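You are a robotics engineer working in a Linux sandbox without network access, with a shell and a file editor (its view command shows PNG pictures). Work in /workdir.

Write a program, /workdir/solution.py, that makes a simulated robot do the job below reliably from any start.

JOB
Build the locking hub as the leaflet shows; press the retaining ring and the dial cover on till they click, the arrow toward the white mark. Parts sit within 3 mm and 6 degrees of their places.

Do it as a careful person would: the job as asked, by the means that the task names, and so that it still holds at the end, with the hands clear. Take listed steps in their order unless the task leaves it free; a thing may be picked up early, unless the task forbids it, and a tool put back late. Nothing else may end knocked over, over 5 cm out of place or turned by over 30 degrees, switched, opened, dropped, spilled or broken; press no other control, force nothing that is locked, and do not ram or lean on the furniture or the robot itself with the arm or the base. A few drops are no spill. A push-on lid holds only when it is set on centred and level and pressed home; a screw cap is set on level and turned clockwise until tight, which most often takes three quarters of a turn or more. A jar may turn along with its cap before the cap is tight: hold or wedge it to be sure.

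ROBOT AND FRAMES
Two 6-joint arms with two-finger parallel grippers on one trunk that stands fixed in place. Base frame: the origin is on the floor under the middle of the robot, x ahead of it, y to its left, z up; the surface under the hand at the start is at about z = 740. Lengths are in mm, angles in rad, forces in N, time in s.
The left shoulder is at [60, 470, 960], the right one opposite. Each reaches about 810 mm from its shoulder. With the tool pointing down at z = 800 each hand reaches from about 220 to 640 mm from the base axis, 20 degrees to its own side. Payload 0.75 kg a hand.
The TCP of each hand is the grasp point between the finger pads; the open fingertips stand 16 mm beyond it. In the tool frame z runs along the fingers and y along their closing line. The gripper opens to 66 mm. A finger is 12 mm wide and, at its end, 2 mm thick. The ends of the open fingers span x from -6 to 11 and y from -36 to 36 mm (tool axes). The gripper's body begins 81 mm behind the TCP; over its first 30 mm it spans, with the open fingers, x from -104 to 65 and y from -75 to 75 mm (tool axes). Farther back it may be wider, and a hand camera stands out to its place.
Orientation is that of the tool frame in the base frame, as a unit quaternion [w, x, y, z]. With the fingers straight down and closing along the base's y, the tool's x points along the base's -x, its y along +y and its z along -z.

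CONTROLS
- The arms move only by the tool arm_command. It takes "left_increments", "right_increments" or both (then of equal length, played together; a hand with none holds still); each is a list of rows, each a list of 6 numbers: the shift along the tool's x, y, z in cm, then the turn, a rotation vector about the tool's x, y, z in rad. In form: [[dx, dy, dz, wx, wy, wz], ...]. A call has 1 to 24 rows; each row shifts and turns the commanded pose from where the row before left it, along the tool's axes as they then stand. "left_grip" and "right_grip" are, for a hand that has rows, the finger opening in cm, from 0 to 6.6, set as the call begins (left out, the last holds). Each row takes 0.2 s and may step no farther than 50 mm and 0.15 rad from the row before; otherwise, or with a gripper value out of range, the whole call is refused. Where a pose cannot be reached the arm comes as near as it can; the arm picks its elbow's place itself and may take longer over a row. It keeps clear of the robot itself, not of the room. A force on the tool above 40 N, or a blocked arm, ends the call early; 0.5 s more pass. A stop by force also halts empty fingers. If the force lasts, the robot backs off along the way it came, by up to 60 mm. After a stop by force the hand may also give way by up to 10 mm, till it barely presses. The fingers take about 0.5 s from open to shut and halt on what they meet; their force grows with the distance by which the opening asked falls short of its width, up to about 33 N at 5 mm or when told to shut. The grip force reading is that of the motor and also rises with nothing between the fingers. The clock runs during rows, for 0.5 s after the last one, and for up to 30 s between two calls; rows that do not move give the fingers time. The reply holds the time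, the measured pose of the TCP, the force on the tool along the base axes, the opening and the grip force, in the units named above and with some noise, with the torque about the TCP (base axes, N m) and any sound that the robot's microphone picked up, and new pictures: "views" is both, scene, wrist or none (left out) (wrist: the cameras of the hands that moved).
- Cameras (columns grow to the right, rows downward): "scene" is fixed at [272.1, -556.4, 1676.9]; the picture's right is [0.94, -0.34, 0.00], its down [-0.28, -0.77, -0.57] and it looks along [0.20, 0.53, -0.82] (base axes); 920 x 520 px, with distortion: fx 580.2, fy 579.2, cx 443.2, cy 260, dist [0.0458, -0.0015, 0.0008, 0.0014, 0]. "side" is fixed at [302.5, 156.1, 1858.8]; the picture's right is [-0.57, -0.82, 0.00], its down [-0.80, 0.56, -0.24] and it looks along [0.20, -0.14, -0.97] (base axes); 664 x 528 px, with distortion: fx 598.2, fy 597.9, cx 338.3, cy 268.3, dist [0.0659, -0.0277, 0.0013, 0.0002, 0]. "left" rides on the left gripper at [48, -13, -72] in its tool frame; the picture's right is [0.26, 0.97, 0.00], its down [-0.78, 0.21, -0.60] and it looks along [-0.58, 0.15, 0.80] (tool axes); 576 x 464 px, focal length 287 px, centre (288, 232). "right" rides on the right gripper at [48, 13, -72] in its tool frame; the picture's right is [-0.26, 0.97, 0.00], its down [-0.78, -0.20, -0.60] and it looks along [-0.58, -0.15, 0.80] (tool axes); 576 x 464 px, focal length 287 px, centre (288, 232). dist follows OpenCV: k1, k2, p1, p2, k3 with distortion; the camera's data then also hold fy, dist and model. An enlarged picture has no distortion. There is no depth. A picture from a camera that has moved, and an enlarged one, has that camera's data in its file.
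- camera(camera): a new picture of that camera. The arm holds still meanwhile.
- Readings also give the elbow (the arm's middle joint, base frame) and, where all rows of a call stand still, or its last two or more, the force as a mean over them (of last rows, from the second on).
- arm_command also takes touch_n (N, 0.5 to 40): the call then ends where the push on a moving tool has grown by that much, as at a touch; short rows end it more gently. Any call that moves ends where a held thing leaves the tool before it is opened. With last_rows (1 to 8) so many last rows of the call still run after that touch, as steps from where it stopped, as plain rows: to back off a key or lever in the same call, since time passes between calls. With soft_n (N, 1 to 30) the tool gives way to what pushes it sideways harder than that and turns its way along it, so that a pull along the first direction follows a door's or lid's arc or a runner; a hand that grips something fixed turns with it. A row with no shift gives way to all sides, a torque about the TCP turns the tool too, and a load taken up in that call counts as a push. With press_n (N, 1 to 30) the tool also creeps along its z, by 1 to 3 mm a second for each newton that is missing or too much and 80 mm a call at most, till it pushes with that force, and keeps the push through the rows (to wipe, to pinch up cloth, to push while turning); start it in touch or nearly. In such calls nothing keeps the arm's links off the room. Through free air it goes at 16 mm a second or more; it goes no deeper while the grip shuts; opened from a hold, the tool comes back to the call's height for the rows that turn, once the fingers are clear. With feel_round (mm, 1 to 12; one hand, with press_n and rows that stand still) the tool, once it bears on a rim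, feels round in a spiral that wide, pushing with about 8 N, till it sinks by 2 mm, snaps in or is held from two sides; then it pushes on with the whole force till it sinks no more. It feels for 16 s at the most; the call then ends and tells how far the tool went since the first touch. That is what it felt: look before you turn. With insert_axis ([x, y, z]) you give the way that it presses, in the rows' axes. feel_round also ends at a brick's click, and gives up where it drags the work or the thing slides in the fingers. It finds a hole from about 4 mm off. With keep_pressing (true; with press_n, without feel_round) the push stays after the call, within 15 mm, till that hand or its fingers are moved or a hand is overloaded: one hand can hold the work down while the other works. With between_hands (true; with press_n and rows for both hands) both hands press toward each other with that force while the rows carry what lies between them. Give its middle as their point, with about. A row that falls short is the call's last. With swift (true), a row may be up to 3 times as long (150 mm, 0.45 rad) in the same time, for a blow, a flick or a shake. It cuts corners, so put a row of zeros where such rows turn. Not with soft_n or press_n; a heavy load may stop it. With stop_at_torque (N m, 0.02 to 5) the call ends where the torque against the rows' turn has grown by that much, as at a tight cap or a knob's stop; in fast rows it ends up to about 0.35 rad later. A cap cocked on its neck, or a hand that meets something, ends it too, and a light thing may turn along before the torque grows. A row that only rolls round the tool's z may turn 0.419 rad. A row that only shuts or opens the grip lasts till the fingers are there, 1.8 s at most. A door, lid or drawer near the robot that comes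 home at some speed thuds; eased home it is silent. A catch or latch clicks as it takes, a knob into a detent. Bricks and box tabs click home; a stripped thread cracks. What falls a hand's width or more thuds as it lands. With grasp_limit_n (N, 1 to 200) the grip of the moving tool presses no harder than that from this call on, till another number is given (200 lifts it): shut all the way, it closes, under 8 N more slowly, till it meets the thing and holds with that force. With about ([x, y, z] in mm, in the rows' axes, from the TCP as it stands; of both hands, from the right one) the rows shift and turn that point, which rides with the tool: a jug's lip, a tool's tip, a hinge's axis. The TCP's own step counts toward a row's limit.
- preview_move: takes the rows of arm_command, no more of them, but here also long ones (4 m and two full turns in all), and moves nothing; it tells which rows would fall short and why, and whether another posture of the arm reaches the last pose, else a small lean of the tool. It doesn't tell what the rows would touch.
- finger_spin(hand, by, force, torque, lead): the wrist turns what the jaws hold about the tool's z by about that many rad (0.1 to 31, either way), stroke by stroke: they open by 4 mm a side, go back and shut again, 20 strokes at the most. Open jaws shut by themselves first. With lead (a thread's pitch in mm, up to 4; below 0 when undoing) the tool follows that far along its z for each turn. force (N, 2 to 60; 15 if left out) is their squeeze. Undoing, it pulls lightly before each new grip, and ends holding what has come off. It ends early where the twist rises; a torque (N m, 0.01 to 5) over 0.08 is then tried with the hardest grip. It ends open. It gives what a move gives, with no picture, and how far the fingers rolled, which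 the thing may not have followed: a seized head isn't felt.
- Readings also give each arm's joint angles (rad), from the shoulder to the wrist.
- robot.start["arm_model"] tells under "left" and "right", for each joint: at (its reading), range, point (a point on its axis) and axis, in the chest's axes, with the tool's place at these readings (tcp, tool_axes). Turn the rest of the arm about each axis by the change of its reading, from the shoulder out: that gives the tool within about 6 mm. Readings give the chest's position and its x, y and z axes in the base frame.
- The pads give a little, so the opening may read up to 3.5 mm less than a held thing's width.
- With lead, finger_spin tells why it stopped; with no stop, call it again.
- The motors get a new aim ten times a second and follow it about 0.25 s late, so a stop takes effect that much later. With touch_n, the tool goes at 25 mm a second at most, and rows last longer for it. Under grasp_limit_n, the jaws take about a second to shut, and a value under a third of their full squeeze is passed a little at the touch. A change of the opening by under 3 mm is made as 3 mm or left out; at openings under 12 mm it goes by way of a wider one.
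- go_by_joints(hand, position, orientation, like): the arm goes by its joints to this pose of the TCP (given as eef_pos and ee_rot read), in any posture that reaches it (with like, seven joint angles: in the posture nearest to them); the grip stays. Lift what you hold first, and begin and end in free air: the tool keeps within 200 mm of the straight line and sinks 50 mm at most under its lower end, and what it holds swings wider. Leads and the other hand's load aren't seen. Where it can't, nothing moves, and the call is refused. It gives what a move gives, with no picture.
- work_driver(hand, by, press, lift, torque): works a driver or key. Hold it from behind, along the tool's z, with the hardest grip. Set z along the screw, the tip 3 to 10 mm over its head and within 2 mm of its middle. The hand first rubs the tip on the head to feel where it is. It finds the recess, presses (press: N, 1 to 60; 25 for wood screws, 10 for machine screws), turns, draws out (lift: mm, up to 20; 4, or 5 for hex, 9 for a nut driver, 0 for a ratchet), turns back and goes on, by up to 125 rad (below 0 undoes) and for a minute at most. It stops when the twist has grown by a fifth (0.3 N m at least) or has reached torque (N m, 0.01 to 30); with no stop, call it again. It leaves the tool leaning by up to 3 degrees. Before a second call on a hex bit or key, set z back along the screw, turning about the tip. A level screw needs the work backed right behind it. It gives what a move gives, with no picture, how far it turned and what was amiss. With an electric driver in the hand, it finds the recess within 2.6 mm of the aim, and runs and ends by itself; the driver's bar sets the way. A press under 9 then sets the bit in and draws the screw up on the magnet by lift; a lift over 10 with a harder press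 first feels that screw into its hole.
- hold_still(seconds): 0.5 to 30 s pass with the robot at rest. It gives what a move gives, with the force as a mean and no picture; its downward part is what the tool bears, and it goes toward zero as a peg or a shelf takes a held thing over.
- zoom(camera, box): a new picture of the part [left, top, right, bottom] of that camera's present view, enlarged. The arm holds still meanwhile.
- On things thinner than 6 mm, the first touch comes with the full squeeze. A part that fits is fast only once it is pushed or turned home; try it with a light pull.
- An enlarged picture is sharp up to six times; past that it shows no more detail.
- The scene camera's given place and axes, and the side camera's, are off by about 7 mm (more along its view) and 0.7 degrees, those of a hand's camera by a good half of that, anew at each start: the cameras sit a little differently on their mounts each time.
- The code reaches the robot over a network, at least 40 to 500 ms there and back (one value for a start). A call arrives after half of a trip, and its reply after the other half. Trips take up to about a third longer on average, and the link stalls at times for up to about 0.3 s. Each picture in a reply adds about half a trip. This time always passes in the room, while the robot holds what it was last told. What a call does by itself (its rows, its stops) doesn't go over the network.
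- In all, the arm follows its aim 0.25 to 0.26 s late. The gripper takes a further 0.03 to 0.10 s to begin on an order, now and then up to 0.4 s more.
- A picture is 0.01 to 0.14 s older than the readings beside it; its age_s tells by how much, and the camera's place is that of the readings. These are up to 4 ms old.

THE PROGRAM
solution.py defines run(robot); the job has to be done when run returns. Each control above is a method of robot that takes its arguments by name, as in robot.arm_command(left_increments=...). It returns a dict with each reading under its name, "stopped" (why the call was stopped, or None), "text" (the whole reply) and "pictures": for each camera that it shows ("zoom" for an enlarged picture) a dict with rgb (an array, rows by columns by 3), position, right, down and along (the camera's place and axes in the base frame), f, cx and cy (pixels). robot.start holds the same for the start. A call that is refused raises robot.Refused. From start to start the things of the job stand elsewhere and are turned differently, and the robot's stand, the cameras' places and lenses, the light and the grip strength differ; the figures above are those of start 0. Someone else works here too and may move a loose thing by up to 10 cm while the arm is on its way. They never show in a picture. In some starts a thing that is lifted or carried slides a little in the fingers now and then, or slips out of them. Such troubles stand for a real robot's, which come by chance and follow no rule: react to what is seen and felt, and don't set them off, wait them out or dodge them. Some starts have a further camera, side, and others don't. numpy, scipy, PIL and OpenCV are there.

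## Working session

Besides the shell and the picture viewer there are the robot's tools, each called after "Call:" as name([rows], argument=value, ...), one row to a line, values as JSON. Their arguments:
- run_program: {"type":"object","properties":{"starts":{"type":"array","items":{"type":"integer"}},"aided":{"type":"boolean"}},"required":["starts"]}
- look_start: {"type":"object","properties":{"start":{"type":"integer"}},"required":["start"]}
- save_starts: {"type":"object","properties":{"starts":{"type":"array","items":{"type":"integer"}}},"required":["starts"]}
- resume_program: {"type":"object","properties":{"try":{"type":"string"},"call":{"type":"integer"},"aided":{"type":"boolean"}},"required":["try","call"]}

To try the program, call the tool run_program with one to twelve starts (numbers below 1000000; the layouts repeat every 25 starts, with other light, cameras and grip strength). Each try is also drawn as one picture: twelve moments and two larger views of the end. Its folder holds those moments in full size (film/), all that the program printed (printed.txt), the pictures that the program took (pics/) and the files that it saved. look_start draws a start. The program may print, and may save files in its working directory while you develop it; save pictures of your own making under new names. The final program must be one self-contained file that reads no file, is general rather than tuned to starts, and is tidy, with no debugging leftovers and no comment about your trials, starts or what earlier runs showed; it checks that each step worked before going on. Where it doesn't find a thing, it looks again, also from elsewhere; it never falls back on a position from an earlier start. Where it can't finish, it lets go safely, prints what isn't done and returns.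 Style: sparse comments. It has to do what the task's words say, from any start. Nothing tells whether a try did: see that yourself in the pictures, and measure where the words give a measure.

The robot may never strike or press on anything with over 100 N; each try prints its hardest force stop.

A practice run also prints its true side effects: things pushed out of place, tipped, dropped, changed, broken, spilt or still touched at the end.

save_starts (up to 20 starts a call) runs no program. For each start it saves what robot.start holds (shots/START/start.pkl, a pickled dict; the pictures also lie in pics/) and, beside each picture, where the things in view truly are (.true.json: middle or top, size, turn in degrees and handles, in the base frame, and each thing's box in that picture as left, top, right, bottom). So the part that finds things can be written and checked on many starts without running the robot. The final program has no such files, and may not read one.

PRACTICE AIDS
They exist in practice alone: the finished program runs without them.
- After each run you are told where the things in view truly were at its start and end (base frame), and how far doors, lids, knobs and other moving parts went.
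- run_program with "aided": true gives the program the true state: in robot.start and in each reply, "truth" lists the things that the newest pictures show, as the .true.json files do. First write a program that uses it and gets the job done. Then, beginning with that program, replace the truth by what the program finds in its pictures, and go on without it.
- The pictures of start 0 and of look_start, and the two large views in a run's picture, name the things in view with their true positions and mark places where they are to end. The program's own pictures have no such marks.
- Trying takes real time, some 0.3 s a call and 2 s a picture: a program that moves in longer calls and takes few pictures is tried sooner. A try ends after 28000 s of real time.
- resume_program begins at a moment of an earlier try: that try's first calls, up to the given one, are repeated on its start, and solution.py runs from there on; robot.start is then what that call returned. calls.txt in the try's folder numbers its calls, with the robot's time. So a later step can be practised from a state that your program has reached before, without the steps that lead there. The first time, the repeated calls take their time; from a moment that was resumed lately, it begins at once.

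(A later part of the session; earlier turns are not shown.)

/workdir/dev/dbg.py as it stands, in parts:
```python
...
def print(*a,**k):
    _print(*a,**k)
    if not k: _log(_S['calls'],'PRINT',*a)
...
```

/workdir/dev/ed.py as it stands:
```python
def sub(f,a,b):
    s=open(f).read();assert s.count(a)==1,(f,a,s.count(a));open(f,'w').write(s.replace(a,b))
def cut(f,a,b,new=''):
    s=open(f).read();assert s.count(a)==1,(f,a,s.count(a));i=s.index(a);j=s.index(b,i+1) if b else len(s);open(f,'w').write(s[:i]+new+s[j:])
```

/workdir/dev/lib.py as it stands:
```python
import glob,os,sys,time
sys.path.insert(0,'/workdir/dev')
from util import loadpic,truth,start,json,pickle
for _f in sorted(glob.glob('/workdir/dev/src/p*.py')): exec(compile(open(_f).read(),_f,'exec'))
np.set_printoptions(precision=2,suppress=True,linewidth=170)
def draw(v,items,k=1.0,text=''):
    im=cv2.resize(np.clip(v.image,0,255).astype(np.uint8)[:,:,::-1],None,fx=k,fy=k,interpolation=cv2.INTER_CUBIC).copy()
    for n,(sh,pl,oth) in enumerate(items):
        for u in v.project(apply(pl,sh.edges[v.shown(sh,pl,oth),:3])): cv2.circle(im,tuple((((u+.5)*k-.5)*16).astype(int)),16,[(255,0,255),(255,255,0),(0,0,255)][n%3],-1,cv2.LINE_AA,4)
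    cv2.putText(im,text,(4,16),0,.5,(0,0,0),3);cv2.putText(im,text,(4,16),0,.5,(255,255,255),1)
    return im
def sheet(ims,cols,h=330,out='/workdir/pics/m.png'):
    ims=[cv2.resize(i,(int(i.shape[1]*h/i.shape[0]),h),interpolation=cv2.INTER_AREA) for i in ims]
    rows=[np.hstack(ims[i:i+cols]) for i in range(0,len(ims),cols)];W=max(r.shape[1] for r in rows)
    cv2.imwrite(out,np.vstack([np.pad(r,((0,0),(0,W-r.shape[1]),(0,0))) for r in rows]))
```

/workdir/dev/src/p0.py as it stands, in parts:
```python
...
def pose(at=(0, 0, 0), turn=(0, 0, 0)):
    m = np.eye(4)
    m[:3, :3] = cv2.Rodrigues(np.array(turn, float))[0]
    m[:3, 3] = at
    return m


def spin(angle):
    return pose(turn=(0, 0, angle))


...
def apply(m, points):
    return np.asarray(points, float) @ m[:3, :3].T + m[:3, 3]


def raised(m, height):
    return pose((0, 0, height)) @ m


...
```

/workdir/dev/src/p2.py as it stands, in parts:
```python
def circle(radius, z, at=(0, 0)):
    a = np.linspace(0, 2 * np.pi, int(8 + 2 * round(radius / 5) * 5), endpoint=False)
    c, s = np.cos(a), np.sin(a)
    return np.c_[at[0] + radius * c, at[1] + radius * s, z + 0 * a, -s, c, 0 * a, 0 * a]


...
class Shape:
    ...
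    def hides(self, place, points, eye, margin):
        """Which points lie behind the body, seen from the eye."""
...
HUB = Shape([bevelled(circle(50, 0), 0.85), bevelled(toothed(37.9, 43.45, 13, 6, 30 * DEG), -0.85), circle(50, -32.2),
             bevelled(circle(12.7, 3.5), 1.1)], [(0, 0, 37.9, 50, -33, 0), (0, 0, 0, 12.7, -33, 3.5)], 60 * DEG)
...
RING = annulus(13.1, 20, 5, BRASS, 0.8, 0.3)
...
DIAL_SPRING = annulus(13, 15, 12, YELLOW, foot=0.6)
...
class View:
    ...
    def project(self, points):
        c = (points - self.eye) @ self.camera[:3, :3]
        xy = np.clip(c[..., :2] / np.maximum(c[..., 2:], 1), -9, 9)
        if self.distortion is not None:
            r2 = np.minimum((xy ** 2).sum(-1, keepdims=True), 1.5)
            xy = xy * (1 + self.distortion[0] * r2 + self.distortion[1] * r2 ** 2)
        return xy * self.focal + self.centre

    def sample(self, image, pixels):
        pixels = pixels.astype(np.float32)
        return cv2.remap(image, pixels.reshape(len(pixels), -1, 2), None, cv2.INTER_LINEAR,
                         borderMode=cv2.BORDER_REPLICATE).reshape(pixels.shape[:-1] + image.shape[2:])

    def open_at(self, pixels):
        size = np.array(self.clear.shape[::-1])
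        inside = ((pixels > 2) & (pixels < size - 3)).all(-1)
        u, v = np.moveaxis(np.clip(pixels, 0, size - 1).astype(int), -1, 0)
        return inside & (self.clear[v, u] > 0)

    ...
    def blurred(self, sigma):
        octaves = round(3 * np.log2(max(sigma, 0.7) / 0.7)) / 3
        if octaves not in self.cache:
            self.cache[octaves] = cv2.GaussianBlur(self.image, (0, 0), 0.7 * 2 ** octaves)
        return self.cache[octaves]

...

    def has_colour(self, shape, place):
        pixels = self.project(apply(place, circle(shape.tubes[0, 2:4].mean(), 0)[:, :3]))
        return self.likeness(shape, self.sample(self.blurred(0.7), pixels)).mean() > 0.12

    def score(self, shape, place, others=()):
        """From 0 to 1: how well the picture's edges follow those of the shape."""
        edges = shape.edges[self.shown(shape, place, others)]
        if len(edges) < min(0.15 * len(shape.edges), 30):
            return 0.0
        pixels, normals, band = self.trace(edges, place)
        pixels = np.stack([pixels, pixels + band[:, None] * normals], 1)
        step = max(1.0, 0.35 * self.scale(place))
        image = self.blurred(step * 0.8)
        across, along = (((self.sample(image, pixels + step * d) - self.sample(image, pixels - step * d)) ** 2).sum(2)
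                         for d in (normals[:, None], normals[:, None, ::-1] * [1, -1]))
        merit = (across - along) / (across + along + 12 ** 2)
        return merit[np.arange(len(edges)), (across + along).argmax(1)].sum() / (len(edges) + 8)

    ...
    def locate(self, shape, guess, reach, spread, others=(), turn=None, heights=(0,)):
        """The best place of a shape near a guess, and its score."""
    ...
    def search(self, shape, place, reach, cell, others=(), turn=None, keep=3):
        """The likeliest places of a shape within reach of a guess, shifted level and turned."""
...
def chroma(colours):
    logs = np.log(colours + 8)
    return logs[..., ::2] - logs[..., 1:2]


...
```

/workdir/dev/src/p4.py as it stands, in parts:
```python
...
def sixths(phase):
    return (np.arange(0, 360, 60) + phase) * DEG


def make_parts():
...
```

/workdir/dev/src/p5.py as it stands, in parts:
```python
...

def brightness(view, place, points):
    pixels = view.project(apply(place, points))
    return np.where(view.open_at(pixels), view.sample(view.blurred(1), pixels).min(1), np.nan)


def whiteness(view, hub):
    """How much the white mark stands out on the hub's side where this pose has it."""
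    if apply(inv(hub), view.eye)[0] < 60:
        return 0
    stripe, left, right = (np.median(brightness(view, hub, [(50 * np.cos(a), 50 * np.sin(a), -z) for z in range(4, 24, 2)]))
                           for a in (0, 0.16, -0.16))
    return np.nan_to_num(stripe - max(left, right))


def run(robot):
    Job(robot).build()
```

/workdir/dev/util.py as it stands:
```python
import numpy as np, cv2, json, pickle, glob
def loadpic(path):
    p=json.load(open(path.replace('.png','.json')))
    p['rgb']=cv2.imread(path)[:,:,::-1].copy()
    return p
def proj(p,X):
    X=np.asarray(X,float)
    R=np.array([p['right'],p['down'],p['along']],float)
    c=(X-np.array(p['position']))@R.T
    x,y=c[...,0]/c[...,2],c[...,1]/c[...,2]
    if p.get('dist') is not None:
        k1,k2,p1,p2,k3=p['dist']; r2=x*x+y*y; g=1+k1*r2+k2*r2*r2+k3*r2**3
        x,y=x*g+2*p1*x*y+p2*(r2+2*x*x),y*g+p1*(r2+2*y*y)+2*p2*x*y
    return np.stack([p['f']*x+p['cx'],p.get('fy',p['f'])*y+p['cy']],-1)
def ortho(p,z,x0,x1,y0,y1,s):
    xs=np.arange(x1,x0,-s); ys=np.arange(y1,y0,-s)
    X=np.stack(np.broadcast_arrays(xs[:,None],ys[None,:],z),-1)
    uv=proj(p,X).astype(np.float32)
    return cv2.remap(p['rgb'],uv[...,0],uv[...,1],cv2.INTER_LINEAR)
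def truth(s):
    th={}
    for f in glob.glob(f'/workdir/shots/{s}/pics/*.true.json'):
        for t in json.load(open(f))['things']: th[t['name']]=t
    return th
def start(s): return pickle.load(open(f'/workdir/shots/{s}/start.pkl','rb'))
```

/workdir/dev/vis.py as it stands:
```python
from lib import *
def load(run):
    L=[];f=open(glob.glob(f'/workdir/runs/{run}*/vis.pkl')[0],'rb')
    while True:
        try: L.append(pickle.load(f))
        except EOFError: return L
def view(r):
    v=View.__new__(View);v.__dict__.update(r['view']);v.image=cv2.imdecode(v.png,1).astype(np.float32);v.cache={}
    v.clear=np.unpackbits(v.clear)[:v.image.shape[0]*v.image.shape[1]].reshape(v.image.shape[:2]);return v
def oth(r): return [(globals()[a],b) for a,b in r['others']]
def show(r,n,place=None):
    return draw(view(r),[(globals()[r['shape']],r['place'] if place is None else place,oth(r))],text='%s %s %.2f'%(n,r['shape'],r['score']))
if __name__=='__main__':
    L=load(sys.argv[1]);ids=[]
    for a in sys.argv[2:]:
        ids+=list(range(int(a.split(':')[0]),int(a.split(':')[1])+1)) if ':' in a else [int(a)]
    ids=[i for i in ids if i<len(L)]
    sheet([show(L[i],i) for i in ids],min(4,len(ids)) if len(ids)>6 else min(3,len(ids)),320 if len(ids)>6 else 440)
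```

View /workdir/pics/m.png

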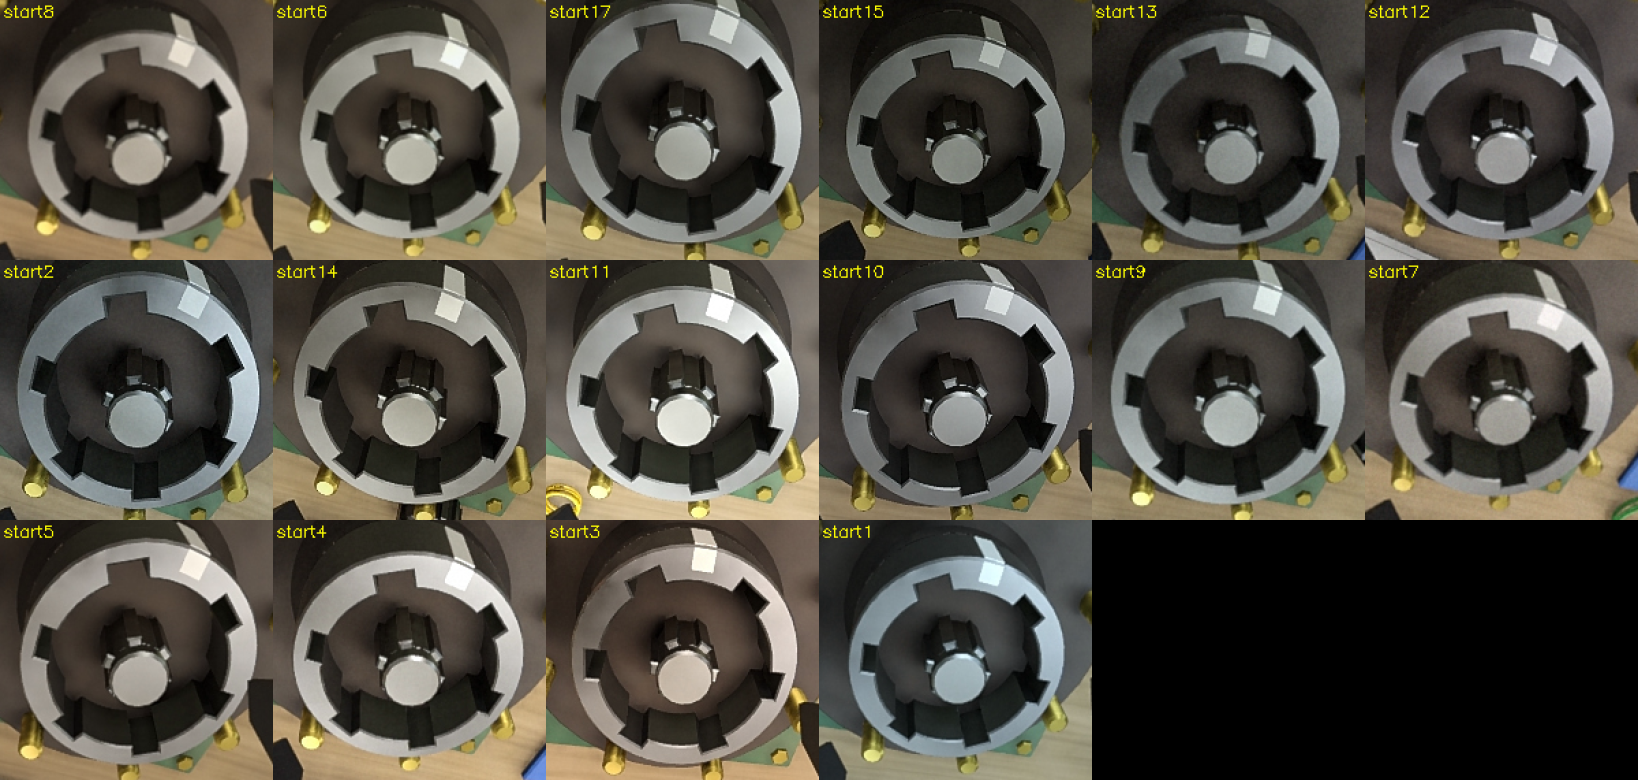

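```bash
cd /workdir/dev; sed -n '/insert retaining/,/fit return/p' ../runs/037_start13/log.txt | grep -v "STUDDED\|   v" | cut -c1-200 | head -75; echo; sed -n '/fit dial cover/,$p' ../runs/037_start15/log.txt | grep -v "   v" | cut -c1-170 | head -32
```

```text
150 insert retaining ring
      T retaining ring [561.0, -250.0, 866.0] -75.0 0
  153 watch (1) [-1.   0.5 40.7] tilt [ 0.  -0.1] yaw -165.1
      T retaining ring [561.0, -250.0, 850.0] -75.0 0
  157 descend True 0.3,-0.9,9 0.2,-0.8,5 -0.2,0.1,2 0.1,0.2,0
      T retaining ring [560.0, -249.0, 841.0] -75.0 0
  158 watch (1) [-0.3 -0.5 15.8] tilt [-0.1  0.4] yaw -165.2
  163 descend False 0.3,0.5,13 -0.1,0.1,10 -0.4,0.1,7 -0.5,0.3,4 0.0,0.3,4(F6) 0.4,0.1,3(F9)
      T retaining ring [560.0, -250.0, 832.0] -75.0 0
  164 watch (1) [-0.3 -0.3  6.4] tilt [0.2 0.4] yaw -165.2
      T retaining ring [558.0, -250.0, 863.0] -75.0 0
  166 watch (1) [ 1.8  0.4 37.8] tilt [-0.5  0.3] yaw -165.1
      T retaining ring [561.0, -250.0, 849.0] -75.0 1
  169 descend True 0.9,0.3,8 0.3,0.3,5 -0.6,0.1,1
      T retaining ring [560.0, -250.0, 841.0] -75.0 0
      T retaining ring [559.0, -250.0, 841.0] -75.0 0
  170 watch (1) [ 1.1  0.2 15.2] tilt [ 0.2 -0.4] yaw -164.8
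  177 descend False -1.1,-0.1,12 -0.5,-0.2,8 0.9,0.2,8 0.8,0.1,8 -0.3,0.2,5 -0.6,0.0,3(F5) -0.4,0.0,3(F6) -0.2,0.0,2(F9)
      T retaining ring [560.0, -250.0, 832.0] -75.0 1
  178 watch (1) [-0.2 -0.4  6.5] tilt [ 0.2 -0.5] yaw -164.8
      T retaining ring [560.0, -250.0, 863.0] -75.0 1
      T retaining ring [560.0, -250.0, 864.0] -75.0 1
  180 watch (1) [ 0.1 -0.1 38.7] tilt [-0.3 -0.6] yaw -165.0
      T retaining ring [561.0, -248.0, 850.0] -74.0 0
  184 descend True 0.6,1.2,9 0.6,-0.1,5 0.1,-0.4,3 0.1,-0.5,0
      T retaining ring [561.0, -250.0, 841.0] -74.0 0
  185 watch (1) [-0.7 -0.  15.6] tilt [0.3 0.2] yaw -163.8
  190 descend False -0.1,-0.2,13 -0.1,-0.1,8 -0.0,-0.1,7 -0.0,-0.0,4(F5) 0.4,0.1,3(F7) 0.4,-0.0,3(F9)
      T retaining ring [561.0, -250.0, 832.0] -75.0 4
  191 watch (1) [-1.3 -0.2  6.5] tilt [-3.8 -0.9] yaw -163.8
      T retaining ring [560.0, -251.0, 863.0] -76.0 5
  193 watch (1) [-0.3  1.  38.2] tilt [-5.2 -1.5] yaw -163.6
      T retaining ring [562.0, -252.0, 849.0] -79.0 1
  199 descend True 2.1,-0.5,9 1.1,-0.0,8 0.4,1.0,8 0.7,0.8,6 0.2,-0.6,2 0.3,-0.4,0
      T retaining ring [560.0, -251.0, 840.0] -79.0 1
  200 watch (1) [-0.1  1.3 15.1] tilt [ 0.5 -0.6] yaw -167.0
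  205 descend False 0.8,-1.1,12 -0.3,0.0,9 -0.4,0.1,6 -0.2,0.4,4 0.9,0.8,4(F7) 1.4,0.8,4(F15)
      T retaining ring [561.0, -249.0, 832.0] -79.0 1
  206 watch (1) [-0.7 -0.9  7.1] tilt [-0.8 -0.2] yaw -166.8
      T drive gear [560.0, -250.0, 812.0] -31.0 0
      T retaining ring [559.0, -249.0, 864.0] -80.0 2
  208 watch (1) [ 1.4 -0.5 38.7] tilt [-1.8 -0.4] yaw -166.9
      T retaining ring [561.0, -249.0, 850.0] -79.0 1
  212 descend True 0.6,0.6,9 -0.1,1.0,5 -0.3,0.8,3 -0.1,-0.1,-1
      T retaining ring [560.0, -250.0, 840.0] -79.0 1
  213 watch (1) [-0.3  0.1 14.8] tilt [ 0.4 -0.6] yaw -166.3
  217 descend False 0.4,-0.8,12 0.5,-0.5,10 0.1,0.0,6 0.3,0.3,5 0.7,0.2,4(F16)
      T retaining ring [561.0, -249.0, 833.0] -79.0 0
  218 watch (1) [-0.6 -1.4  7.6] tilt [ 0.3 -0.3] yaw -166.4
      T retaining ring [560.0, -249.0, 862.0] -79.0 1
  220 watch (1) [ 0.6 -1.2 37.3] tilt [-0.6 -0.7] yaw -166.0
      T retaining ring [562.0, -250.0, 851.0] -77.0 1
  224 descend True 1.6,0.5,10 0.9,-0.1,5 0.0,-0.4,2 -0.2,-0.5,-0
      T retaining ring [560.0, -251.0, 841.0] -77.0 0
  225 watch (1) [-0.3  0.7 15.3] tilt [-0.1  0.1] yaw -163.8
  230 descend False 0.1,0.1,12 0.6,0.3,10 0.2,0.1,7 0.6,0.3,5 0.7,0.3,4(F6) 1.2,0.5,4(F15)
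      T retaining ring [561.0, -250.0, 833.0] -77.0 0
  231 watch (1) [-0.9  0.5  7.4] tilt [-0.2  0.3] yaw -163.9
      T retaining ring [559.0, -250.0, 861.0] -76.0 1
232 PRINT the retaining ring does not go in
232 recover
      T retaining ring [559.0, -250.0, 901.0] -76.0 1
233 put_down right 
      T retaining ring [347.0, 96.0, 755.0] -31.0 0
  238 descend False 4.2,-0.4,32 3.0,0.4,28 1.2,0.6,25 0.0,1.5,25(F5) 0.1,2.0,25(F6)
      T retaining ring [343.0, 99.0, 748.0] -30.0 1
      T retaining ring [342.0, 99.0, 742.0] -30.0 0
  239 grip (1) 58 -> 57.6
  240 plan (0) right lean 19 q [ 1.12 -0.35  0.74 -0.02  0.81  0.09] spot None
  242 grip (1) 66 -> 65.9
  243 plan (0) right lean 19 q [ 1.13 -0.34  0.75 -0.05  0.79  0.11] spot None
  245 grip (1) 58 -> 57.9
246 pick right retaining ring 
  250 descend True 0.7,0.5,9 0.9,-0.1,5 0.4,-0.7,2 0.6,-0.4,1
  258 descend True 0.7,-0.5,12 0.7,-0.9,8 0.4,-0.5,8 0.1,-0.7,5 0.9,3.7,6 0.4,2.4,5 0.3,-0.5,4 -0.1,-1.1,0

432 fit dial cover
  432 plan (0) right lean 14 q [-0.01 -0.38  0.65 -0.02  1.08  0.04] spot [300.  60.]
  434 grip (1) 66 -> 65.9
  435 plan (0) right lean 19 q [-0.01 -0.45  0.81 -0.02  0.9   0.02] spot [300.  60.]
  437 grip (1) 66 -> 65.9
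438 pick right dial cover 
  441 descend True 0.7,-0.9,9 -0.3,0.0,5 -1.5,0.6,1
  453 descend True -1.2,0.3,18 -2.5,0.3,14 -0.8,0.4,14 -1.1,0.4,11 1.4,0.3,11 0.5,-0.4,10 0.8,0.5,9 1.4,0.5,8 -1.3,0.5,1 -0.9,0.3,1 -0.9,0.3,1 -1.7,-0.0,-3
      T dial cover [680.0, -482.0, 766.0] -3.0 0
  455 grip (1) 0 -> 53.6
      T dial cover [675.0, -481.0, 788.0] -2.0 1
457 put_down right 
      T dial cover [358.0, 32.0, 899.0] 10.0 2
  459 !! stopped in row 8 (right hand): the held thing left the tool; the commanded pose is now the measured one
      T dial cover [307.0, 39.0, 766.0] 10.0 0
  460 grip (1) 17 -> 17.0
460 PRINT the dial cover is not in the fingers
460 recover
461 survey
  spot 171 COVER 0.76
  469 survey (8) hub [ 560. -150.  827.] board 635 thrust [-0.  0.] drive [0. 0.] retaining [-0.  0.] return [0. 0.] clutch [-0.  0.] cam [-1. -1.] dial [-0. -1.] dial [1
  469 plan (0) right lean 19 q [ 1.05 -0.61  1.1   0.26  0.84 -0.84] spot None
  472 grip (1) 66 -> 65.9
  473 plan (0) right lean 14 q [ 1.07 -0.56  1.    0.18  0.95 -0.8 ] spot None
  477 grip (1) 31 -> 31.1
478 pick right dial cover 
  481 descend True -0.3,-1.7,7 1.3,-1.0,2 1.0,-0.5,1
  490 descend True 1.6,-1.0,19 0.5,-1.0,15 0.7,2.3,15 0.3,1.5,12 -0.2,1.1,11 0.1,1.6,10 -0.9,-0.6,4 -0.9,-0.7,2 0.2,-0.4,-1
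  492 grip (1) 0 -> 13.7
      T dial cover [306.0, 38.0, 788.0] 11.0 1
494 insert dial cover
      T dial cover [559.0, -148.0, 897.0] -90.0 1
```

```bash
cd /workdir/dev; grep -B14 -A6 "PRINT the retaining ring is not in" ../runs/037_start13/log.txt | grep -v "   v" | cut -c1-170; grep -B8 -A1 "PRINT the drive gear is not" ../runs/037_start15/log.txt | cut -c1-150; cat > stats.py <<'E'
import glob,re,sys,collections,numpy as np
# last watch heights per part, first-look scores
W=collections.defaultdict(list);S=collections.defaultdict(list);E=collections.defaultdict(list)
for f in sorted(sum([glob.glob(f'/workdir/runs/{p}*/log.txt') for p in sys.argv[1:]],[])):
    part=None;last=None
    for l in open(f):
        m=re.match(r'\d+ fit (.*)',l)
        if m: part=m.group(1).strip()
        m=re.search(r'watch \(\d\) \[(.*?)\]',l)
        if m: last=float(m.group(1).split()[2])
        m=re.search(r'see_seat \(\d+\) \[(.*?)\]',l)
        if m:
            E[part].append(float(m.group(1).split()[2]))
            if last is not None: W[part].append(last);last=None
        m=re.search(r'v\d+ (\w+) r50 ([\d.]+)',l)
        if m: S[m.group(1)].append(float(m.group(2)))
for k in W: print(k,'release',np.percentile(W[k],[0,25,50,75,100]).round(1),'seat',np.percentile(E[k],[0,25,50,75,100]).round(1))
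for k in S: print(k,*['%.2f'%x for x in sorted(S[k])[:12]],'n',len(S[k]))
E
python3 stats.py 035 036 037; grep -h "  spot" ../runs/03[5-7]*/log.txt | grep HUB | sed -E 's#/0\.[0-3][0-9]##g' | cut -c1-170
```

```text
  243 plan (0) right lean 19 q [ 1.13 -0.34  0.75 -0.05  0.79  0.11] spot None
  245 grip (1) 58 -> 57.9
246 pick right retaining ring 
  250 descend True 0.7,0.5,9 0.9,-0.1,5 0.4,-0.7,2 0.6,-0.4,1
  258 descend True 0.7,-0.5,12 0.7,-0.9,8 0.4,-0.5,8 0.1,-0.7,5 0.9,3.7,6 0.4,2.4,5 0.3,-0.5,4 -0.1,-1.1,0
      T retaining ring [344.0, 98.0, 743.0] -30.0 0
  260 grip (1) 0 -> 38.6
  261 !! stopped in row 4 (right hand): the held thing left the tool; the commanded pose is now the measured one
      T retaining ring [349.0, 94.0, 742.0] -32.0 0
  262 grip (1) 44 -> 43.9
262 PRINT the retaining ring is not in the fingers
262 recover
263 survey
  spot 107 RING 0.90
  271 survey (8) hub [ 559. -247.  829.] board 439 thrust [0. 2.] drive [0. 1.] retaining [ 0. -0.] return [0. 3.] clutch [-2.  1.] cam [-3.  1.] dial [-3. -0.] dial [-2.
  271 plan (0) right lean 14 q [ 1.09 -0.33  0.68  0.02  0.9   0.05] spot None
  274 grip (1) 66 -> 65.9
  111 plan (0) right lean 14 q [ 1.16 -0.51  0.96 -0.05  0.88  0.13] spot None
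  116 grip (1) 66 -> 65.9
   v43 GEAR r50 0.88 [297.2  63.5 766.7] d [-3.3  3.9 -7.9] tilt [0.2 0. ] yaw -134.4 0.3s
  117 plan (0) right lean 14 q [ 1.16 -0.48  0.94 -0.04  0.88  0.13] spot None
      T drive gear [268.0, 30.0, 753.0] -138.0 0
      T drive gear [238.0, -2.0, 753.0] -140.0 0
  119 grip (1) 66 -> 65.9
   v44 GEAR r30 0.00 [297.6  63.6 766.8] d [0. 0. 0.] tilt [0. 0.] yaw -134.4 0.5s
120 PRINT the drive gear is not where it was
120 recover
thrust washer release [-7.7 -5.1 -4.4 -3.6 -2.5] seat [-0.6 -0.5 -0.4 -0.3 -0.1]
drive gear release [3.3 4.4 4.6 5.  5.1] seat [0.  0.1 0.1 0.2 0.5]
retaining ring release [2.3 3.5 3.6 3.7 5.4] seat [-0.2 -0.2 -0.2 -0.1  0.1]
return spring release [-0.4  1.5  2.1  3.   3.1] seat [-0.9 -0.6 -0.5 -0.4 -0.1]
clutch ring release [7.  8.4 8.8 8.9 9.8] seat [-0.1 -0.   0.1  0.1  0.6]
cam cup release [ 8.8  9.2  9.6 10.2 11. ] seat [-0.1 -0.1  0.   0.   0.8]
dial spring release [19.4 20.3 21.6 22.2 23.4] seat [-0.7 -0.3 -0.2 -0.2  2.7]
dial cover release [28.2 28.7 29.6 29.9 30.9] seat [0.  0.2 0.2 0.3 0.4]
WASHER 0.78 0.80 0.82 0.83 0.84 0.84 0.84 0.84 0.85 0.85 0.85 0.86 n 38
GEAR 0.72 0.73 0.76 0.78 0.78 0.79 0.79 0.79 0.79 0.80 0.80 0.80 n 37
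RING 0.39 0.56 0.60 0.70 0.76 0.76 0.76 0.78 0.79 0.80 0.81 0.81 n 31
RETURN_SPRING 0.67 0.71 0.72 0.72 0.74 0.75 0.76 0.77 0.77 0.77 0.77 0.78 n 19
CLUTCH 0.87 0.87 0.89 0.90 0.90 0.90 0.91 0.91 0.91 0.91 0.92 0.92 n 20
CUP 0.79 0.82 0.83 0.83 0.84 0.84 0.84 0.85 0.85 0.85 0.86 0.86 n 12
DIAL_SPRING 0.85 0.85 0.85 0.86 0.86 0.86 0.86 0.86 0.86 0.87 0.87 0.88 n 12
COVER 0.64 0.66 0.67 0.67 0.67 0.70 0.71 0.71 0.72 0.75 0.78 0.80 n 14
  spot 11 HUB 0.83 COVER 0.72 RETURN_SPRING 0.82 DIAL_SPRING 0.89 WASHER 0.93 RING 0.93 CUP 0.88 CLUTCH 0.82 GEAR 0.19/0.63
  spot 10 HUB 0.90 COVER 0.75 RETURN_SPRING 0.74 DIAL_SPRING 0.86 WASHER 0.93 RING 0.94 CUP 0.90 CLUTCH 0.87 GEAR 0.71
  spot 11 HUB 0.87 COVER 0.76 RETURN_SPRING 0.88 DIAL_SPRING 0.90 WASHER 0.93 RING 0.93 CUP 0.91 CLUTCH 0.86 GEAR 0.16/0.64
  spot 10 HUB 0.89 COVER 0.75 RETURN_SPRING 0.81 DIAL_SPRING 0.92 WASHER 0.92 RING 0.93 CUP 0.92 CLUTCH 0.85 GEAR 0.71
  spot 48 HUB 0.86 COVER 0.74 RETURN_SPRING 0.86 DIAL_SPRING 0.92 WASHER 0.93 RING 0.93 CUP 0.41/0.52 CLUTCH 0.83 GEAR 0.18
  spot 56 HUB 0.83 CUP 0.84 GEAR 0.00/0.65
  spot 10 HUB 0.86 COVER 0.71 RETURN_SPRING 0.88 DIAL_SPRING 0.91 WASHER 0.93 RING 0.94 CUP 0.91 CLUTCH 0.86 GEAR 0.70
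  spot 10 HUB 0.91 COVER 0.67 RETURN_SPRING 0.80 DIAL_SPRING 0.88 WASHER 0.94 RING 0.94 CUP 0.90 CLUTCH 0.84 GEAR 0.79
  spot 10 HUB 0.89 COVER 0.73 RETURN_SPRING 0.85 DIAL_SPRING 0.85 WASHER 0.93 RING 0.93 CUP 0.90 CLUTCH 0.84 GEAR 0.69
  spot 12 HUB 0.84 COVER 0.75 RETURN_SPRING 0.88 DIAL_SPRING 0.84 WASHER 0.92 RING 0.92 CUP 0.91 CLUTCH 0.82 GEAR 0.17/0.66
  spot 16 HUB 0.85 COVER 0.74 RETURN_SPRING 0.83 DIAL_SPRING 0.82 WASHER 0.94 RING 0.94 CUP 0.89 CLUTCH 0.82 GEAR 0.15/0.59
  spot 11 HUB 0.83 COVER 0.72 RETURN_SPRING 0.82 DIAL_SPRING 0.88 WASHER 0.93 RING 0.92 CUP 0.88 CLUTCH 0.83 GEAR 0.21/0.63
  spot 48 HUB 0.86 COVER 0.74 RETURN_SPRING 0.86 DIAL_SPRING 0.92 WASHER 0.93 RING 0.93 CUP 0.42/0.51 CLUTCH 0.83 GEAR 0.18
  spot 56 HUB 0.83 CUP 0.84 GEAR 0.00/0.65
  spot 33 HUB 0.83 COVER 0.66 RETURN_SPRING 0.83 DIAL_SPRING 0.80/0.85 WASHER 0.92 RING 0.56/0.47 CUP 0.90 CLUTCH 0.82 GEAR 0.00/0.73
  spot 131 HUB 0.57 RING 0.49
  spot 10 HUB 0.86 COVER 0.63 RETURN_SPRING 0.86 DIAL_SPRING 0.82 WASHER 0.92 RING 0.93 CUP 0.88 CLUTCH 0.84 GEAR 0.77
  spot 10 HUB 0.85 COVER 0.71 RETURN_SPRING 0.81 DIAL_SPRING 0.88 WASHER 0.95 RING 0.94 CUP 0.89 CLUTCH 0.85 GEAR 0.79
  spot 15 HUB 0.85 COVER 0.74 RETURN_SPRING 0.83 DIAL_SPRING 0.81 WASHER 0.93 RING 0.94 CUP 0.89 CLUTCH 0.82 GEAR 0.00/0.59
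  spot 10 HUB 0.88 COVER 0.68 RETURN_SPRING 0.84 DIAL_SPRING 0.82 WASHER 0.94 RING 0.94 CUP 0.91 CLUTCH 0.81 GEAR 0.73
  spot 48 HUB 0.86 COVER 0.74 RETURN_SPRING 0.86 DIAL_SPRING 0.92 WASHER 0.92 RING 0.93 CUP 0.41/0.53 CLUTCH 0.83 GEAR 0.18
  spot 56 HUB 0.83 CUP 0.84 GEAR 0.00/0.65
```

```bash
cd /workdir/dev; python3 - <<'E'
from lib import *
print([(s,sorted(start(s)['pictures'])) for s in range(20) if 'side' not in start(s)['pictures']])
E
sed -n '/^262 PRINT/,/fit return/p' ../runs/037_start13/log.txt | grep -E "watch|press|!!|descend False|push|see_seat" | cut -c1-150; grep -h "  press" ../runs/037_start17/log.txt | cut -c1-120
```

```text
[]
  293 descend False 0.1,1.0,13 -0.4,-0.5,8 -0.5,-1.1,3 -0.2,-0.4,2 0.7,1.1,2 1.0,2.0,2 0.9,1.2,1(F5) 0.8,0.9,1 0.8,0.9,1 0.8,0.8,1(F5) 0.8,0.9,1(F7)
  299 watch (1) [ 0.7 -3.8 41.1] tilt [-0.3  2. ] yaw 150.2
  304 watch (1) [-0.4  0.4 16.6] tilt [ 0.4 -0. ] yaw 150.1
  310 descend False 0.3,-0.4,14 0.2,-0.7,11 -0.6,0.1,7 -0.7,0.1,4 -0.1,0.3,1 0.2,0.3,1(F5) 0.3,0.3,0(F8)
  311 watch (1) [-1.1 -0.8  2.3] tilt [2.4 0.8] yaw 150.1
313 push retaining ring
  326 descend False -0.0,0.9,26 0.7,0.1,25 2.2,1.8,25 1.7,1.6,22 0.1,0.6,18 0.3,-0.3,15 -0.2,-0.2,12 0.2,-0.3,10 -0.2,-0.5,6 0.7,0.1,6(F5) 1.3,0.1,6(F
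  327 press (1) 10 F [-2.63 -0.92  9.72] at [ 559.9 -248.8  847. ] None
  328 press (1) 15 F [-4.   -1.38 14.94] at [ 559.9 -249.   846.4] None
  329 !! heard: snap
  329 press (1) 20 F [ 6.56  2.79 23.89] at [ 559.8 -249.1  845.8] None
  333 see_seat (3) [-0.3 -0.1 -0.1] tilt [0.7 0.1] yaw 0.0
```

```bash
cd /workdir/dev; sed -n '/fit retaining/,/^150 insert/p' ../runs/037_start13/log.txt | cut -c1-190; python3 - <<'E'
from vis import *
A=load('037_start13')
ids=[i for i,r in enumerate(A) if r['call'] in (164,311) and r['shape']=='RING']
print(ids);sheet([show(A[i],i) for i in ids],2,400)
E
```

```text
130 fit retaining ring
  130 plan (0) right lean 8 q [ 0.75 -0.44  0.95 -0.    0.61 -0.03] spot None
  132 grip (1) 66 -> 66.0
   v59 RING r50 0.82 [518.6 -42.5 763.9] d [-2.8 -0.3 10. ] tilt [-0.5 -0.7] yaw 0.1 0.1s
   v60 RAILS r3 0.31 [516.9 -43.7 758.5] d [-1.1 -0.1  0.1] tilt [0.  0.1] yaw -12.0 0.2s
  133 plan (0) right lean 19 q [ 0.84 -0.31  0.62 -0.34  1.04  1.02] spot None
  135 grip (1) 58 -> 58.0
   v61 RING r30 0.87 [516.7 -39.1 764.9] d [-1.2  4.5  1.5] tilt [ 0.3 -2. ] yaw -12.1 0.1s
136 pick right retaining ring 
  140 descend True 1.1,-0.3,9 0.7,-0.2,5 0.3,-0.4,2 -0.4,-0.7,-2
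   v62 RING r7 0.88 [516.9 -41.  764.7] d [-0.1 -0.1 -0.1] tilt [ 0.3 -0. ] yaw -12.1 0.1s
  146 descend True -0.4,-0.5,10 -1.2,-1.7,5 -0.1,0.3,5 0.2,0.7,4 0.9,1.8,3 -0.9,-0.8,-2
   v63 RING r4 0.88 [517.1 -40.9 764.7] d [0.1 0.  0. ] tilt [ 0.1 -0. ] yaw -12.1 0.1s
      T retaining ring [519.0, -46.0, 763.0] -99.0 1
  148 grip (1) 0 -> 38.3
      T retaining ring [521.0, -46.0, 795.0] -100.0 1
   v64 RING r4 0.91 [518.6 -40.9 797.6] d [ 0.  -0.9  1.2] tilt [-1. -0.] yaw -12.5 0.1s
150 insert retaining ring
[69, 117]
```

View /workdir/pics/m.png

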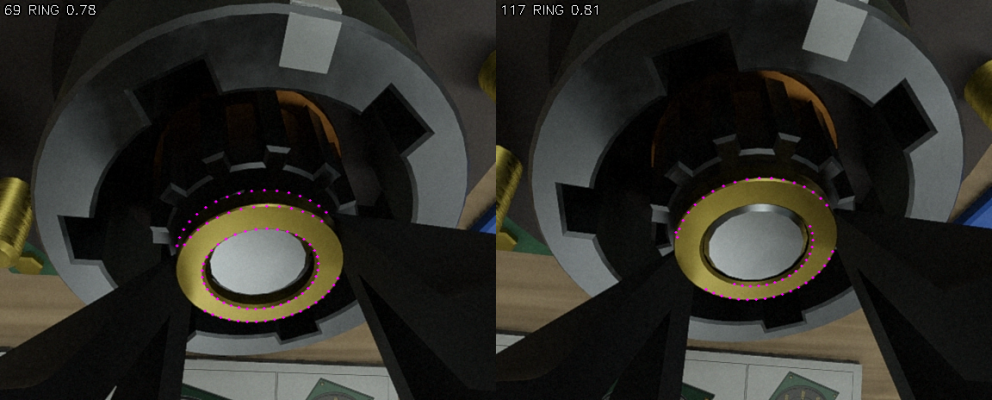

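```bash
cd /workdir/dev; python3 - <<'E'
from ed import *
cut('src/p2.py',"    def has_colour(self","    def score(self",'''    def colours(self, place, points):
        """The colours at those points that are in the picture."""
        pixels = self.project(apply(place, points))
        return self.sample(self.blurred(0.7), pixels)[self.open_at(pixels)]

    def has_colour(self, shape, place):
        likeness = self.likeness(shape, self.colours(place, circle(shape.tubes[0, 2:4].mean(), 0)[:, :3]))
        return likeness.sum() > 0.12 * len(likeness)

    def is_board(self, colours):
        red, blue = np.moveaxis(chroma(colours) - self.table, -1, 0)
        return (red < -0.3) & (blue > 0.5) & (colours[..., 2] > 30)

    def bare_share(self, shape, place):
        """How much of what lies close round a shape is table or parts board."""
        points = np.vstack([circle(shape.radius + gap, -shape.height)[:, :3] for gap in (6, 13)])
        colours = self.colours(place, points[~shape.hides(place, apply(place, points), self.eye, 2)])
        return ((abs(chroma(colours) - self.table).max(-1) < 0.16) | self.is_board(colours)).sum() / (len(colours) + 1)

''')
cut('src/p5.py',"def brightness(view","def run(robot)",'''def whiteness(view, hub):
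    """How much the white mark stands out on the hub's rim and side where this pose has it."""
    stripes = [[(r, 0, 0) for r in range(42, 48)]] + [[(50, 0, -z) for z in range(3, 22, 2)]] * int(apply(inv(hub), view.eye)[0] > 60)
    total = 0
    for stripe in stripes:
        colours = [view.colours(hub @ spin(angle), stripe) for angle in (0, 0.17, -0.17)]
        if min(map(len, colours)) > 2:
            middle, left, right = (np.median(c.min(1)) for c in colours)
            total += middle - max(left, right)
    return total


''')
E
cat > t10.py <<'E'
from vis import *
import collections
S=collections.defaultdict(list)
for run in sorted(glob.glob('/workdir/runs/03[5-7]_*')):
    L=load(os.path.basename(run));s=os.path.basename(run)
    for i,r in enumerate(L):
        sh=globals()[r['shape']]
        if r['shape']=='HUB' and r['reach']==60:
            v=view(r);w=sorted(round(whiteness(v,r['place']@spin(t))) for t in sixths(0));S['mark'].append((w[-1],w[-2]))
        elif r['shape']!='HUB' and r['reach'] in(10,50) and r['score']>.5 and not r['others']:
            v=view(r)
            if not v.has_colour(sh,r['place']): 
                if r['score']>.65: print('colour',s,i,r['shape'],round(r['score'],2),r['place'][:3,3])
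                continue
            b=v.bare_share(sh,r['place'])
            x=''
            if sh in(RING,DIAL_SPRING):
                o=RING if sh is DIAL_SPRING else DIAL_SPRING
                q=v.locate(o,r['place'],6,(8,8,20,.12),heights=(0,))[0];S['rival'+r['shape']+str(r['reach'])].append((round(r['score']-q,2)))
                if q>r['score']-.05: x='rival %.2f'%q
            S['bare'+str(r['reach'])].append(round(b,2))
            if b<.45 or x: print(s,i,r['shape'],r['reach'],round(r['score'],2),r['place'][:3,3].round(),'bare %.2f'%b,x)
for k,v in S.items(): print(k,len(v),*sorted(v)[:14])
E
python3 t10.py
```

```text
035_start2 6 RING 10 0.93 [456. 107. 754.] bare 0.98 rival 0.92
035_start4 6 RING 10 0.94 [512. 155. 753.] bare 0.91 rival 0.93
035_start5 6 RING 10 0.93 [500. 141. 753.] bare 0.99 rival 0.92
035_start7 6 RING 10 0.93 [473. 144. 756.] bare 0.85 rival 0.92
035_start8 6 RING 10 0.93 [475.  62. 755.] bare 0.99 rival 0.91
035_start8 9 CUP 10 0.52 [ 781. -381.  758.] bare 0.20 
035_start9 6 RING 10 0.94 [464.  82. 755.] bare 0.99 rival 0.93
036_start10 6 RING 10 0.94 [434.  56. 759.] bare 0.96 rival 0.93
036_start11 6 RING 10 0.93 [481.  88. 754.] bare 0.55 rival 0.91
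036_start14 6 RING 10 0.92 [441.  88. 756.] bare 0.99 rival 0.91
036_start17 6 RING 10 0.94 [468. 147. 764.] bare 0.82 rival 0.93
036_start2 6 RING 10 0.92 [455. 106. 755.] bare 0.98 rival 0.92
036_start8 6 RING 10 0.93 [475.  62. 755.] bare 0.99 rival 0.91
036_start8 9 CUP 10 0.51 [ 781. -381.  758.] bare 0.19 
colour 037_start12 4 DIAL_SPRING 0.8 [514.89 127.86 756.36]
037_start12 5 DIAL_SPRING 10 0.85 [517. 130. 753.] bare 0.78 rival 0.93
037_start12 7 RING 10 0.56 [ 693. -376.  755.] bare 0.09 rival 0.62
037_start12 87 RING 50 0.7 [ 704. -373.  749.] bare 0.02 
037_start12 90 RING 10 0.53 [ 730. -384.  755.] bare 0.10 rival 0.64
037_start12 131 RING 10 0.62 [ 419. -532.  754.] bare 0.99 rival 0.82
037_start12 132 RING 10 0.52 [ 730. -384.  755.] bare 0.12 rival 0.65
037_start12 151 RING 50 0.56 [ 420. -532.  756.] bare 0.99 rival 0.77
037_start12 157 RING 10 0.53 [ 730. -384.  754.] bare 0.11 rival 0.64
037_start12 177 RING 10 0.53 [ 415. -534.  755.] bare 0.99 rival 0.84
037_start12 197 RING 10 0.62 [ 420. -532.  753.] bare 0.99 rival 0.83
037_start12 198 RING 10 0.53 [ 730. -384.  755.] bare 0.13 rival 0.64
037_start12 237 RING 10 0.59 [ 422. -534.  752.] bare 0.99 rival 0.82
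037_start12 247 RING 10 0.65 [ 420. -532.  755.] bare 0.99 rival 0.89
037_start12 268 RING 10 0.72 [ 743. -367.  757.] bare 0.06 
037_start12 269 RING 50 0.76 [ 741. -381.  747.] bare 0.02 
037_start12 277 RING 10 0.55 [ 761. -392.  757.] bare 0.12 rival 0.64
037_start12 298 RING 10 0.57 [ 760. -392.  757.] bare 0.14 rival 0.64
037_start12 333 RING 10 0.61 [ 419. -532.  753.] bare 0.99 rival 0.82
037_start12 337 RING 10 0.56 [ 760. -392.  758.] bare 0.15 rival 0.63
037_start12 373 RING 10 0.61 [ 421. -534.  753.] bare 0.99 rival 0.83
037_start12 383 RING 10 0.61 [ 420. -532.  758.] bare 0.99 rival 0.88
037_start12 405 RING 10 0.57 [ 418. -532.  753.] bare 0.99 rival 0.81
037_start12 413 RING 10 0.6 [ 415. -528.  753.] bare 0.98 rival 0.81
037_start12 424 RING 10 0.74 [ 786. -389.  751.] bare 0.15 
037_start12 425 RING 50 0.78 [ 778. -384.  752.] bare 0.02 
037_start12 448 RING 10 0.53 [ 417. -532.  754.] bare 0.99 rival 0.84
037_start12 468 RING 10 0.62 [ 419. -532.  754.] bare 0.99 rival 0.82
037_start12 508 RING 10 0.63 [ 423. -535.  750.] bare 0.99 rival 0.83
037_start12 518 RING 10 0.64 [ 420. -533.  753.] bare 0.99 rival 0.87
037_start12 536 RING 10 0.53 [ 418. -527.  751.] bare 0.99 rival 0.78
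037_start12 544 RING 10 0.56 [ 415. -528.  754.] bare 0.98 rival 0.82
037_start12 553 RING 10 0.65 [ 821. -392.  752.] bare 0.19 
037_start12 564 RING 50 0.76 [ 812. -387.  758.] bare 0.03 
037_start13 6 RING 10 0.93 [521. -42. 754.] bare 0.99 rival 0.91
037_start15 6 RING 10 0.94 [527. 105. 767.] bare 0.98 rival 0.92
037_start17 6 RING 10 0.94 [468. 147. 764.] bare 0.82 rival 0.92
037_start6 5 WASHER 10 0.94 [429. 163. 754.] bare 0.37 
037_start6 6 RING 10 0.94 [438.  72. 762.] bare 0.61 rival 0.92
037_start8 6 RING 10 0.93 [475.  62. 754.] bare 0.99 rival 0.91
037_start8 9 CUP 10 0.53 [ 781. -381.  758.] bare 0.19 
mark 18 (37, -2) (40, -2) (113, -1) (130, 0) (132, 0) (133, 0) (137, -1) (144, 2) (144, 7) (144, 8) (152, -1) (152, 0) (155, -4) (158, -1)
bare10 186 0.06 0.09 0.1 0.11 0.12 0.12 0.13 0.14 0.15 0.15 0.19 0.19 0.19 0.2
rivalDIAL_SPRING10 18 -0.08 0.16 0.16 0.17 0.18 0.18 0.2 0.2 0.21 0.25 0.26 0.26 0.27 0.27
rivalRING10 45 -0.3 -0.3 -0.27 -0.26 -0.26 -0.24 -0.24 -0.23 -0.23 -0.22 -0.22 -0.21 -0.21 -0.2
bare50 181 0.02 0.02 0.02 0.03 0.49 0.49 0.68 0.71 0.71 0.89 0.89 0.95 0.96 0.97
rivalRING50 29 -0.22 0.22 0.23 0.27 0.3 0.3 0.3 0.33 0.33 0.34 0.34 0.35 0.35 0.35
rivalDIAL_SPRING50 12 0.34 0.35 0.36 0.36 0.37 0.37 0.38 0.39 0.4 0.4 0.41 0.44
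```

```bash
cd /workdir/dev; cat > t11.py <<'E'
from vis import *
import collections
P=make_parts();S=collections.defaultdict(list)
for run in sorted(glob.glob('/workdir/runs/03[67]_*')):
    s=os.path.basename(run);L=load(s)
    calls=[int(l.split()[0]) for l in open(run+'/log.txt') if 'see_seat (' in l]
    for c in calls:
        R=[r for r in L if r['call']==c]
        if len(R)<2: continue
        hub=R[0]['place'];k=[p.shape for p in P].index(globals()[R[1]['shape']])
        S['true '+P[k].name].append(round(max(r['score'] for r in R[1:]),2))
        if k==7: continue
        v=view(R[1]);part=P[k+1]
        seat=lambda p:hub@pose((0,0,p.seat),(0,0,p.turns[0]))
        others=[(HUB,hub)]+[(p.shape,seat(p)) for p in P[:k+1]]
        b=max((v.locate(part.shape,raised(seat(part),h),8,(3,3,3,.08),others,turn=.1) for h in np.arange(0,part.entry-part.seat+6,5)),key=lambda x:x[0])
        S['absent '+part.name].append('%.2f@%.0f%s'%(b[0],(b[1]-seat(part))[2,3],'c'*bool(v.has_colour(part.shape,b[1]))))
    r=[r for r in L if r['shape']=='HUB' and r['reach']==60][0];v=view(r);hub=r['place'];part=P[0]
    b=max((v.locate(part.shape,raised(hub,part.seat+h),8,(3,3,3,.08),[(HUB,hub)],turn=.1) for h in np.arange(0,part.entry-part.seat+6,5)),key=lambda x:x[0])
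    S['absent washer'].append('%.2f@%.0f%s'%(b[0],(b[1]-hub)[2,3]-part.seat,'c'*bool(v.has_colour(part.shape,b[1]))))
for k,v in sorted(S.items()): print(k,*sorted(v))
E
python3 t11.py
```

```text
absent cam cup 0.63@5 0.69@6c 0.69@6c 0.70@5c 0.70@6c 0.71@6c 0.72@6c 0.73@6c
absent clutch ring 0.36@12c 0.37@12 0.37@12c 0.37@12c 0.37@13c 0.38@10 0.38@3c 0.40@12 0.40@2
absent dial cover 0.17@-4 0.18@4 0.18@4 0.19@2 0.19@20 0.21@13 0.22@2 0.23@1
absent dial spring 0.27@-4 0.27@15 0.29@-5 0.31@-6 0.32@-6 0.37@-6 0.39@-6 0.40@-6
absent drive gear 0.00@0 0.00@0 0.00@0 0.00@0c 0.00@0c 0.00@0c 0.00@0c 0.00@0c 0.13@34c 0.15@25c 0.16@32c 0.16@37c
absent retaining ring 0.41@6c 0.42@4c 0.44@6c 0.45@4c 0.46@4c 0.46@5c 0.46@5c 0.47@4c 0.50@3c 0.50@5c
absent return spring 0.28@3 0.29@0 0.30@3 0.30@44 0.30@44 0.31@-2 0.31@2 0.34@9 0.39@2
absent washer 0.24@33c 0.24@33c 0.26@28c 0.28@31c 0.28@33c 0.29@33c 0.29@33c 0.29@34c 0.30@34c 0.31@32c 0.31@34c 0.35@32c
true cam cup 0.75 0.76 0.79 0.79 0.8 0.8 0.81 0.82
true clutch ring 0.8 0.81 0.82 0.82 0.83 0.83 0.84 0.84
true dial cover 0.7 0.75 0.77 0.79 0.81 0.82 0.82 0.83
true dial spring 0.8 0.83 0.83 0.84 0.84 0.84 0.85 0.85
true drive gear 0.84 0.87 0.87 0.88 0.88 0.88 0.88 0.88 0.89 0.89
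true retaining ring 0.85 0.85 0.86 0.86 0.86 0.86 0.87 0.87 0.87
true return spring 0.68 0.71 0.74 0.74 0.75 0.75 0.77 0.77 0.78
true thrust washer 0.72 0.74 0.75 0.77 0.77 0.77 0.77 0.78 0.79 0.8 0.8 0.81
```

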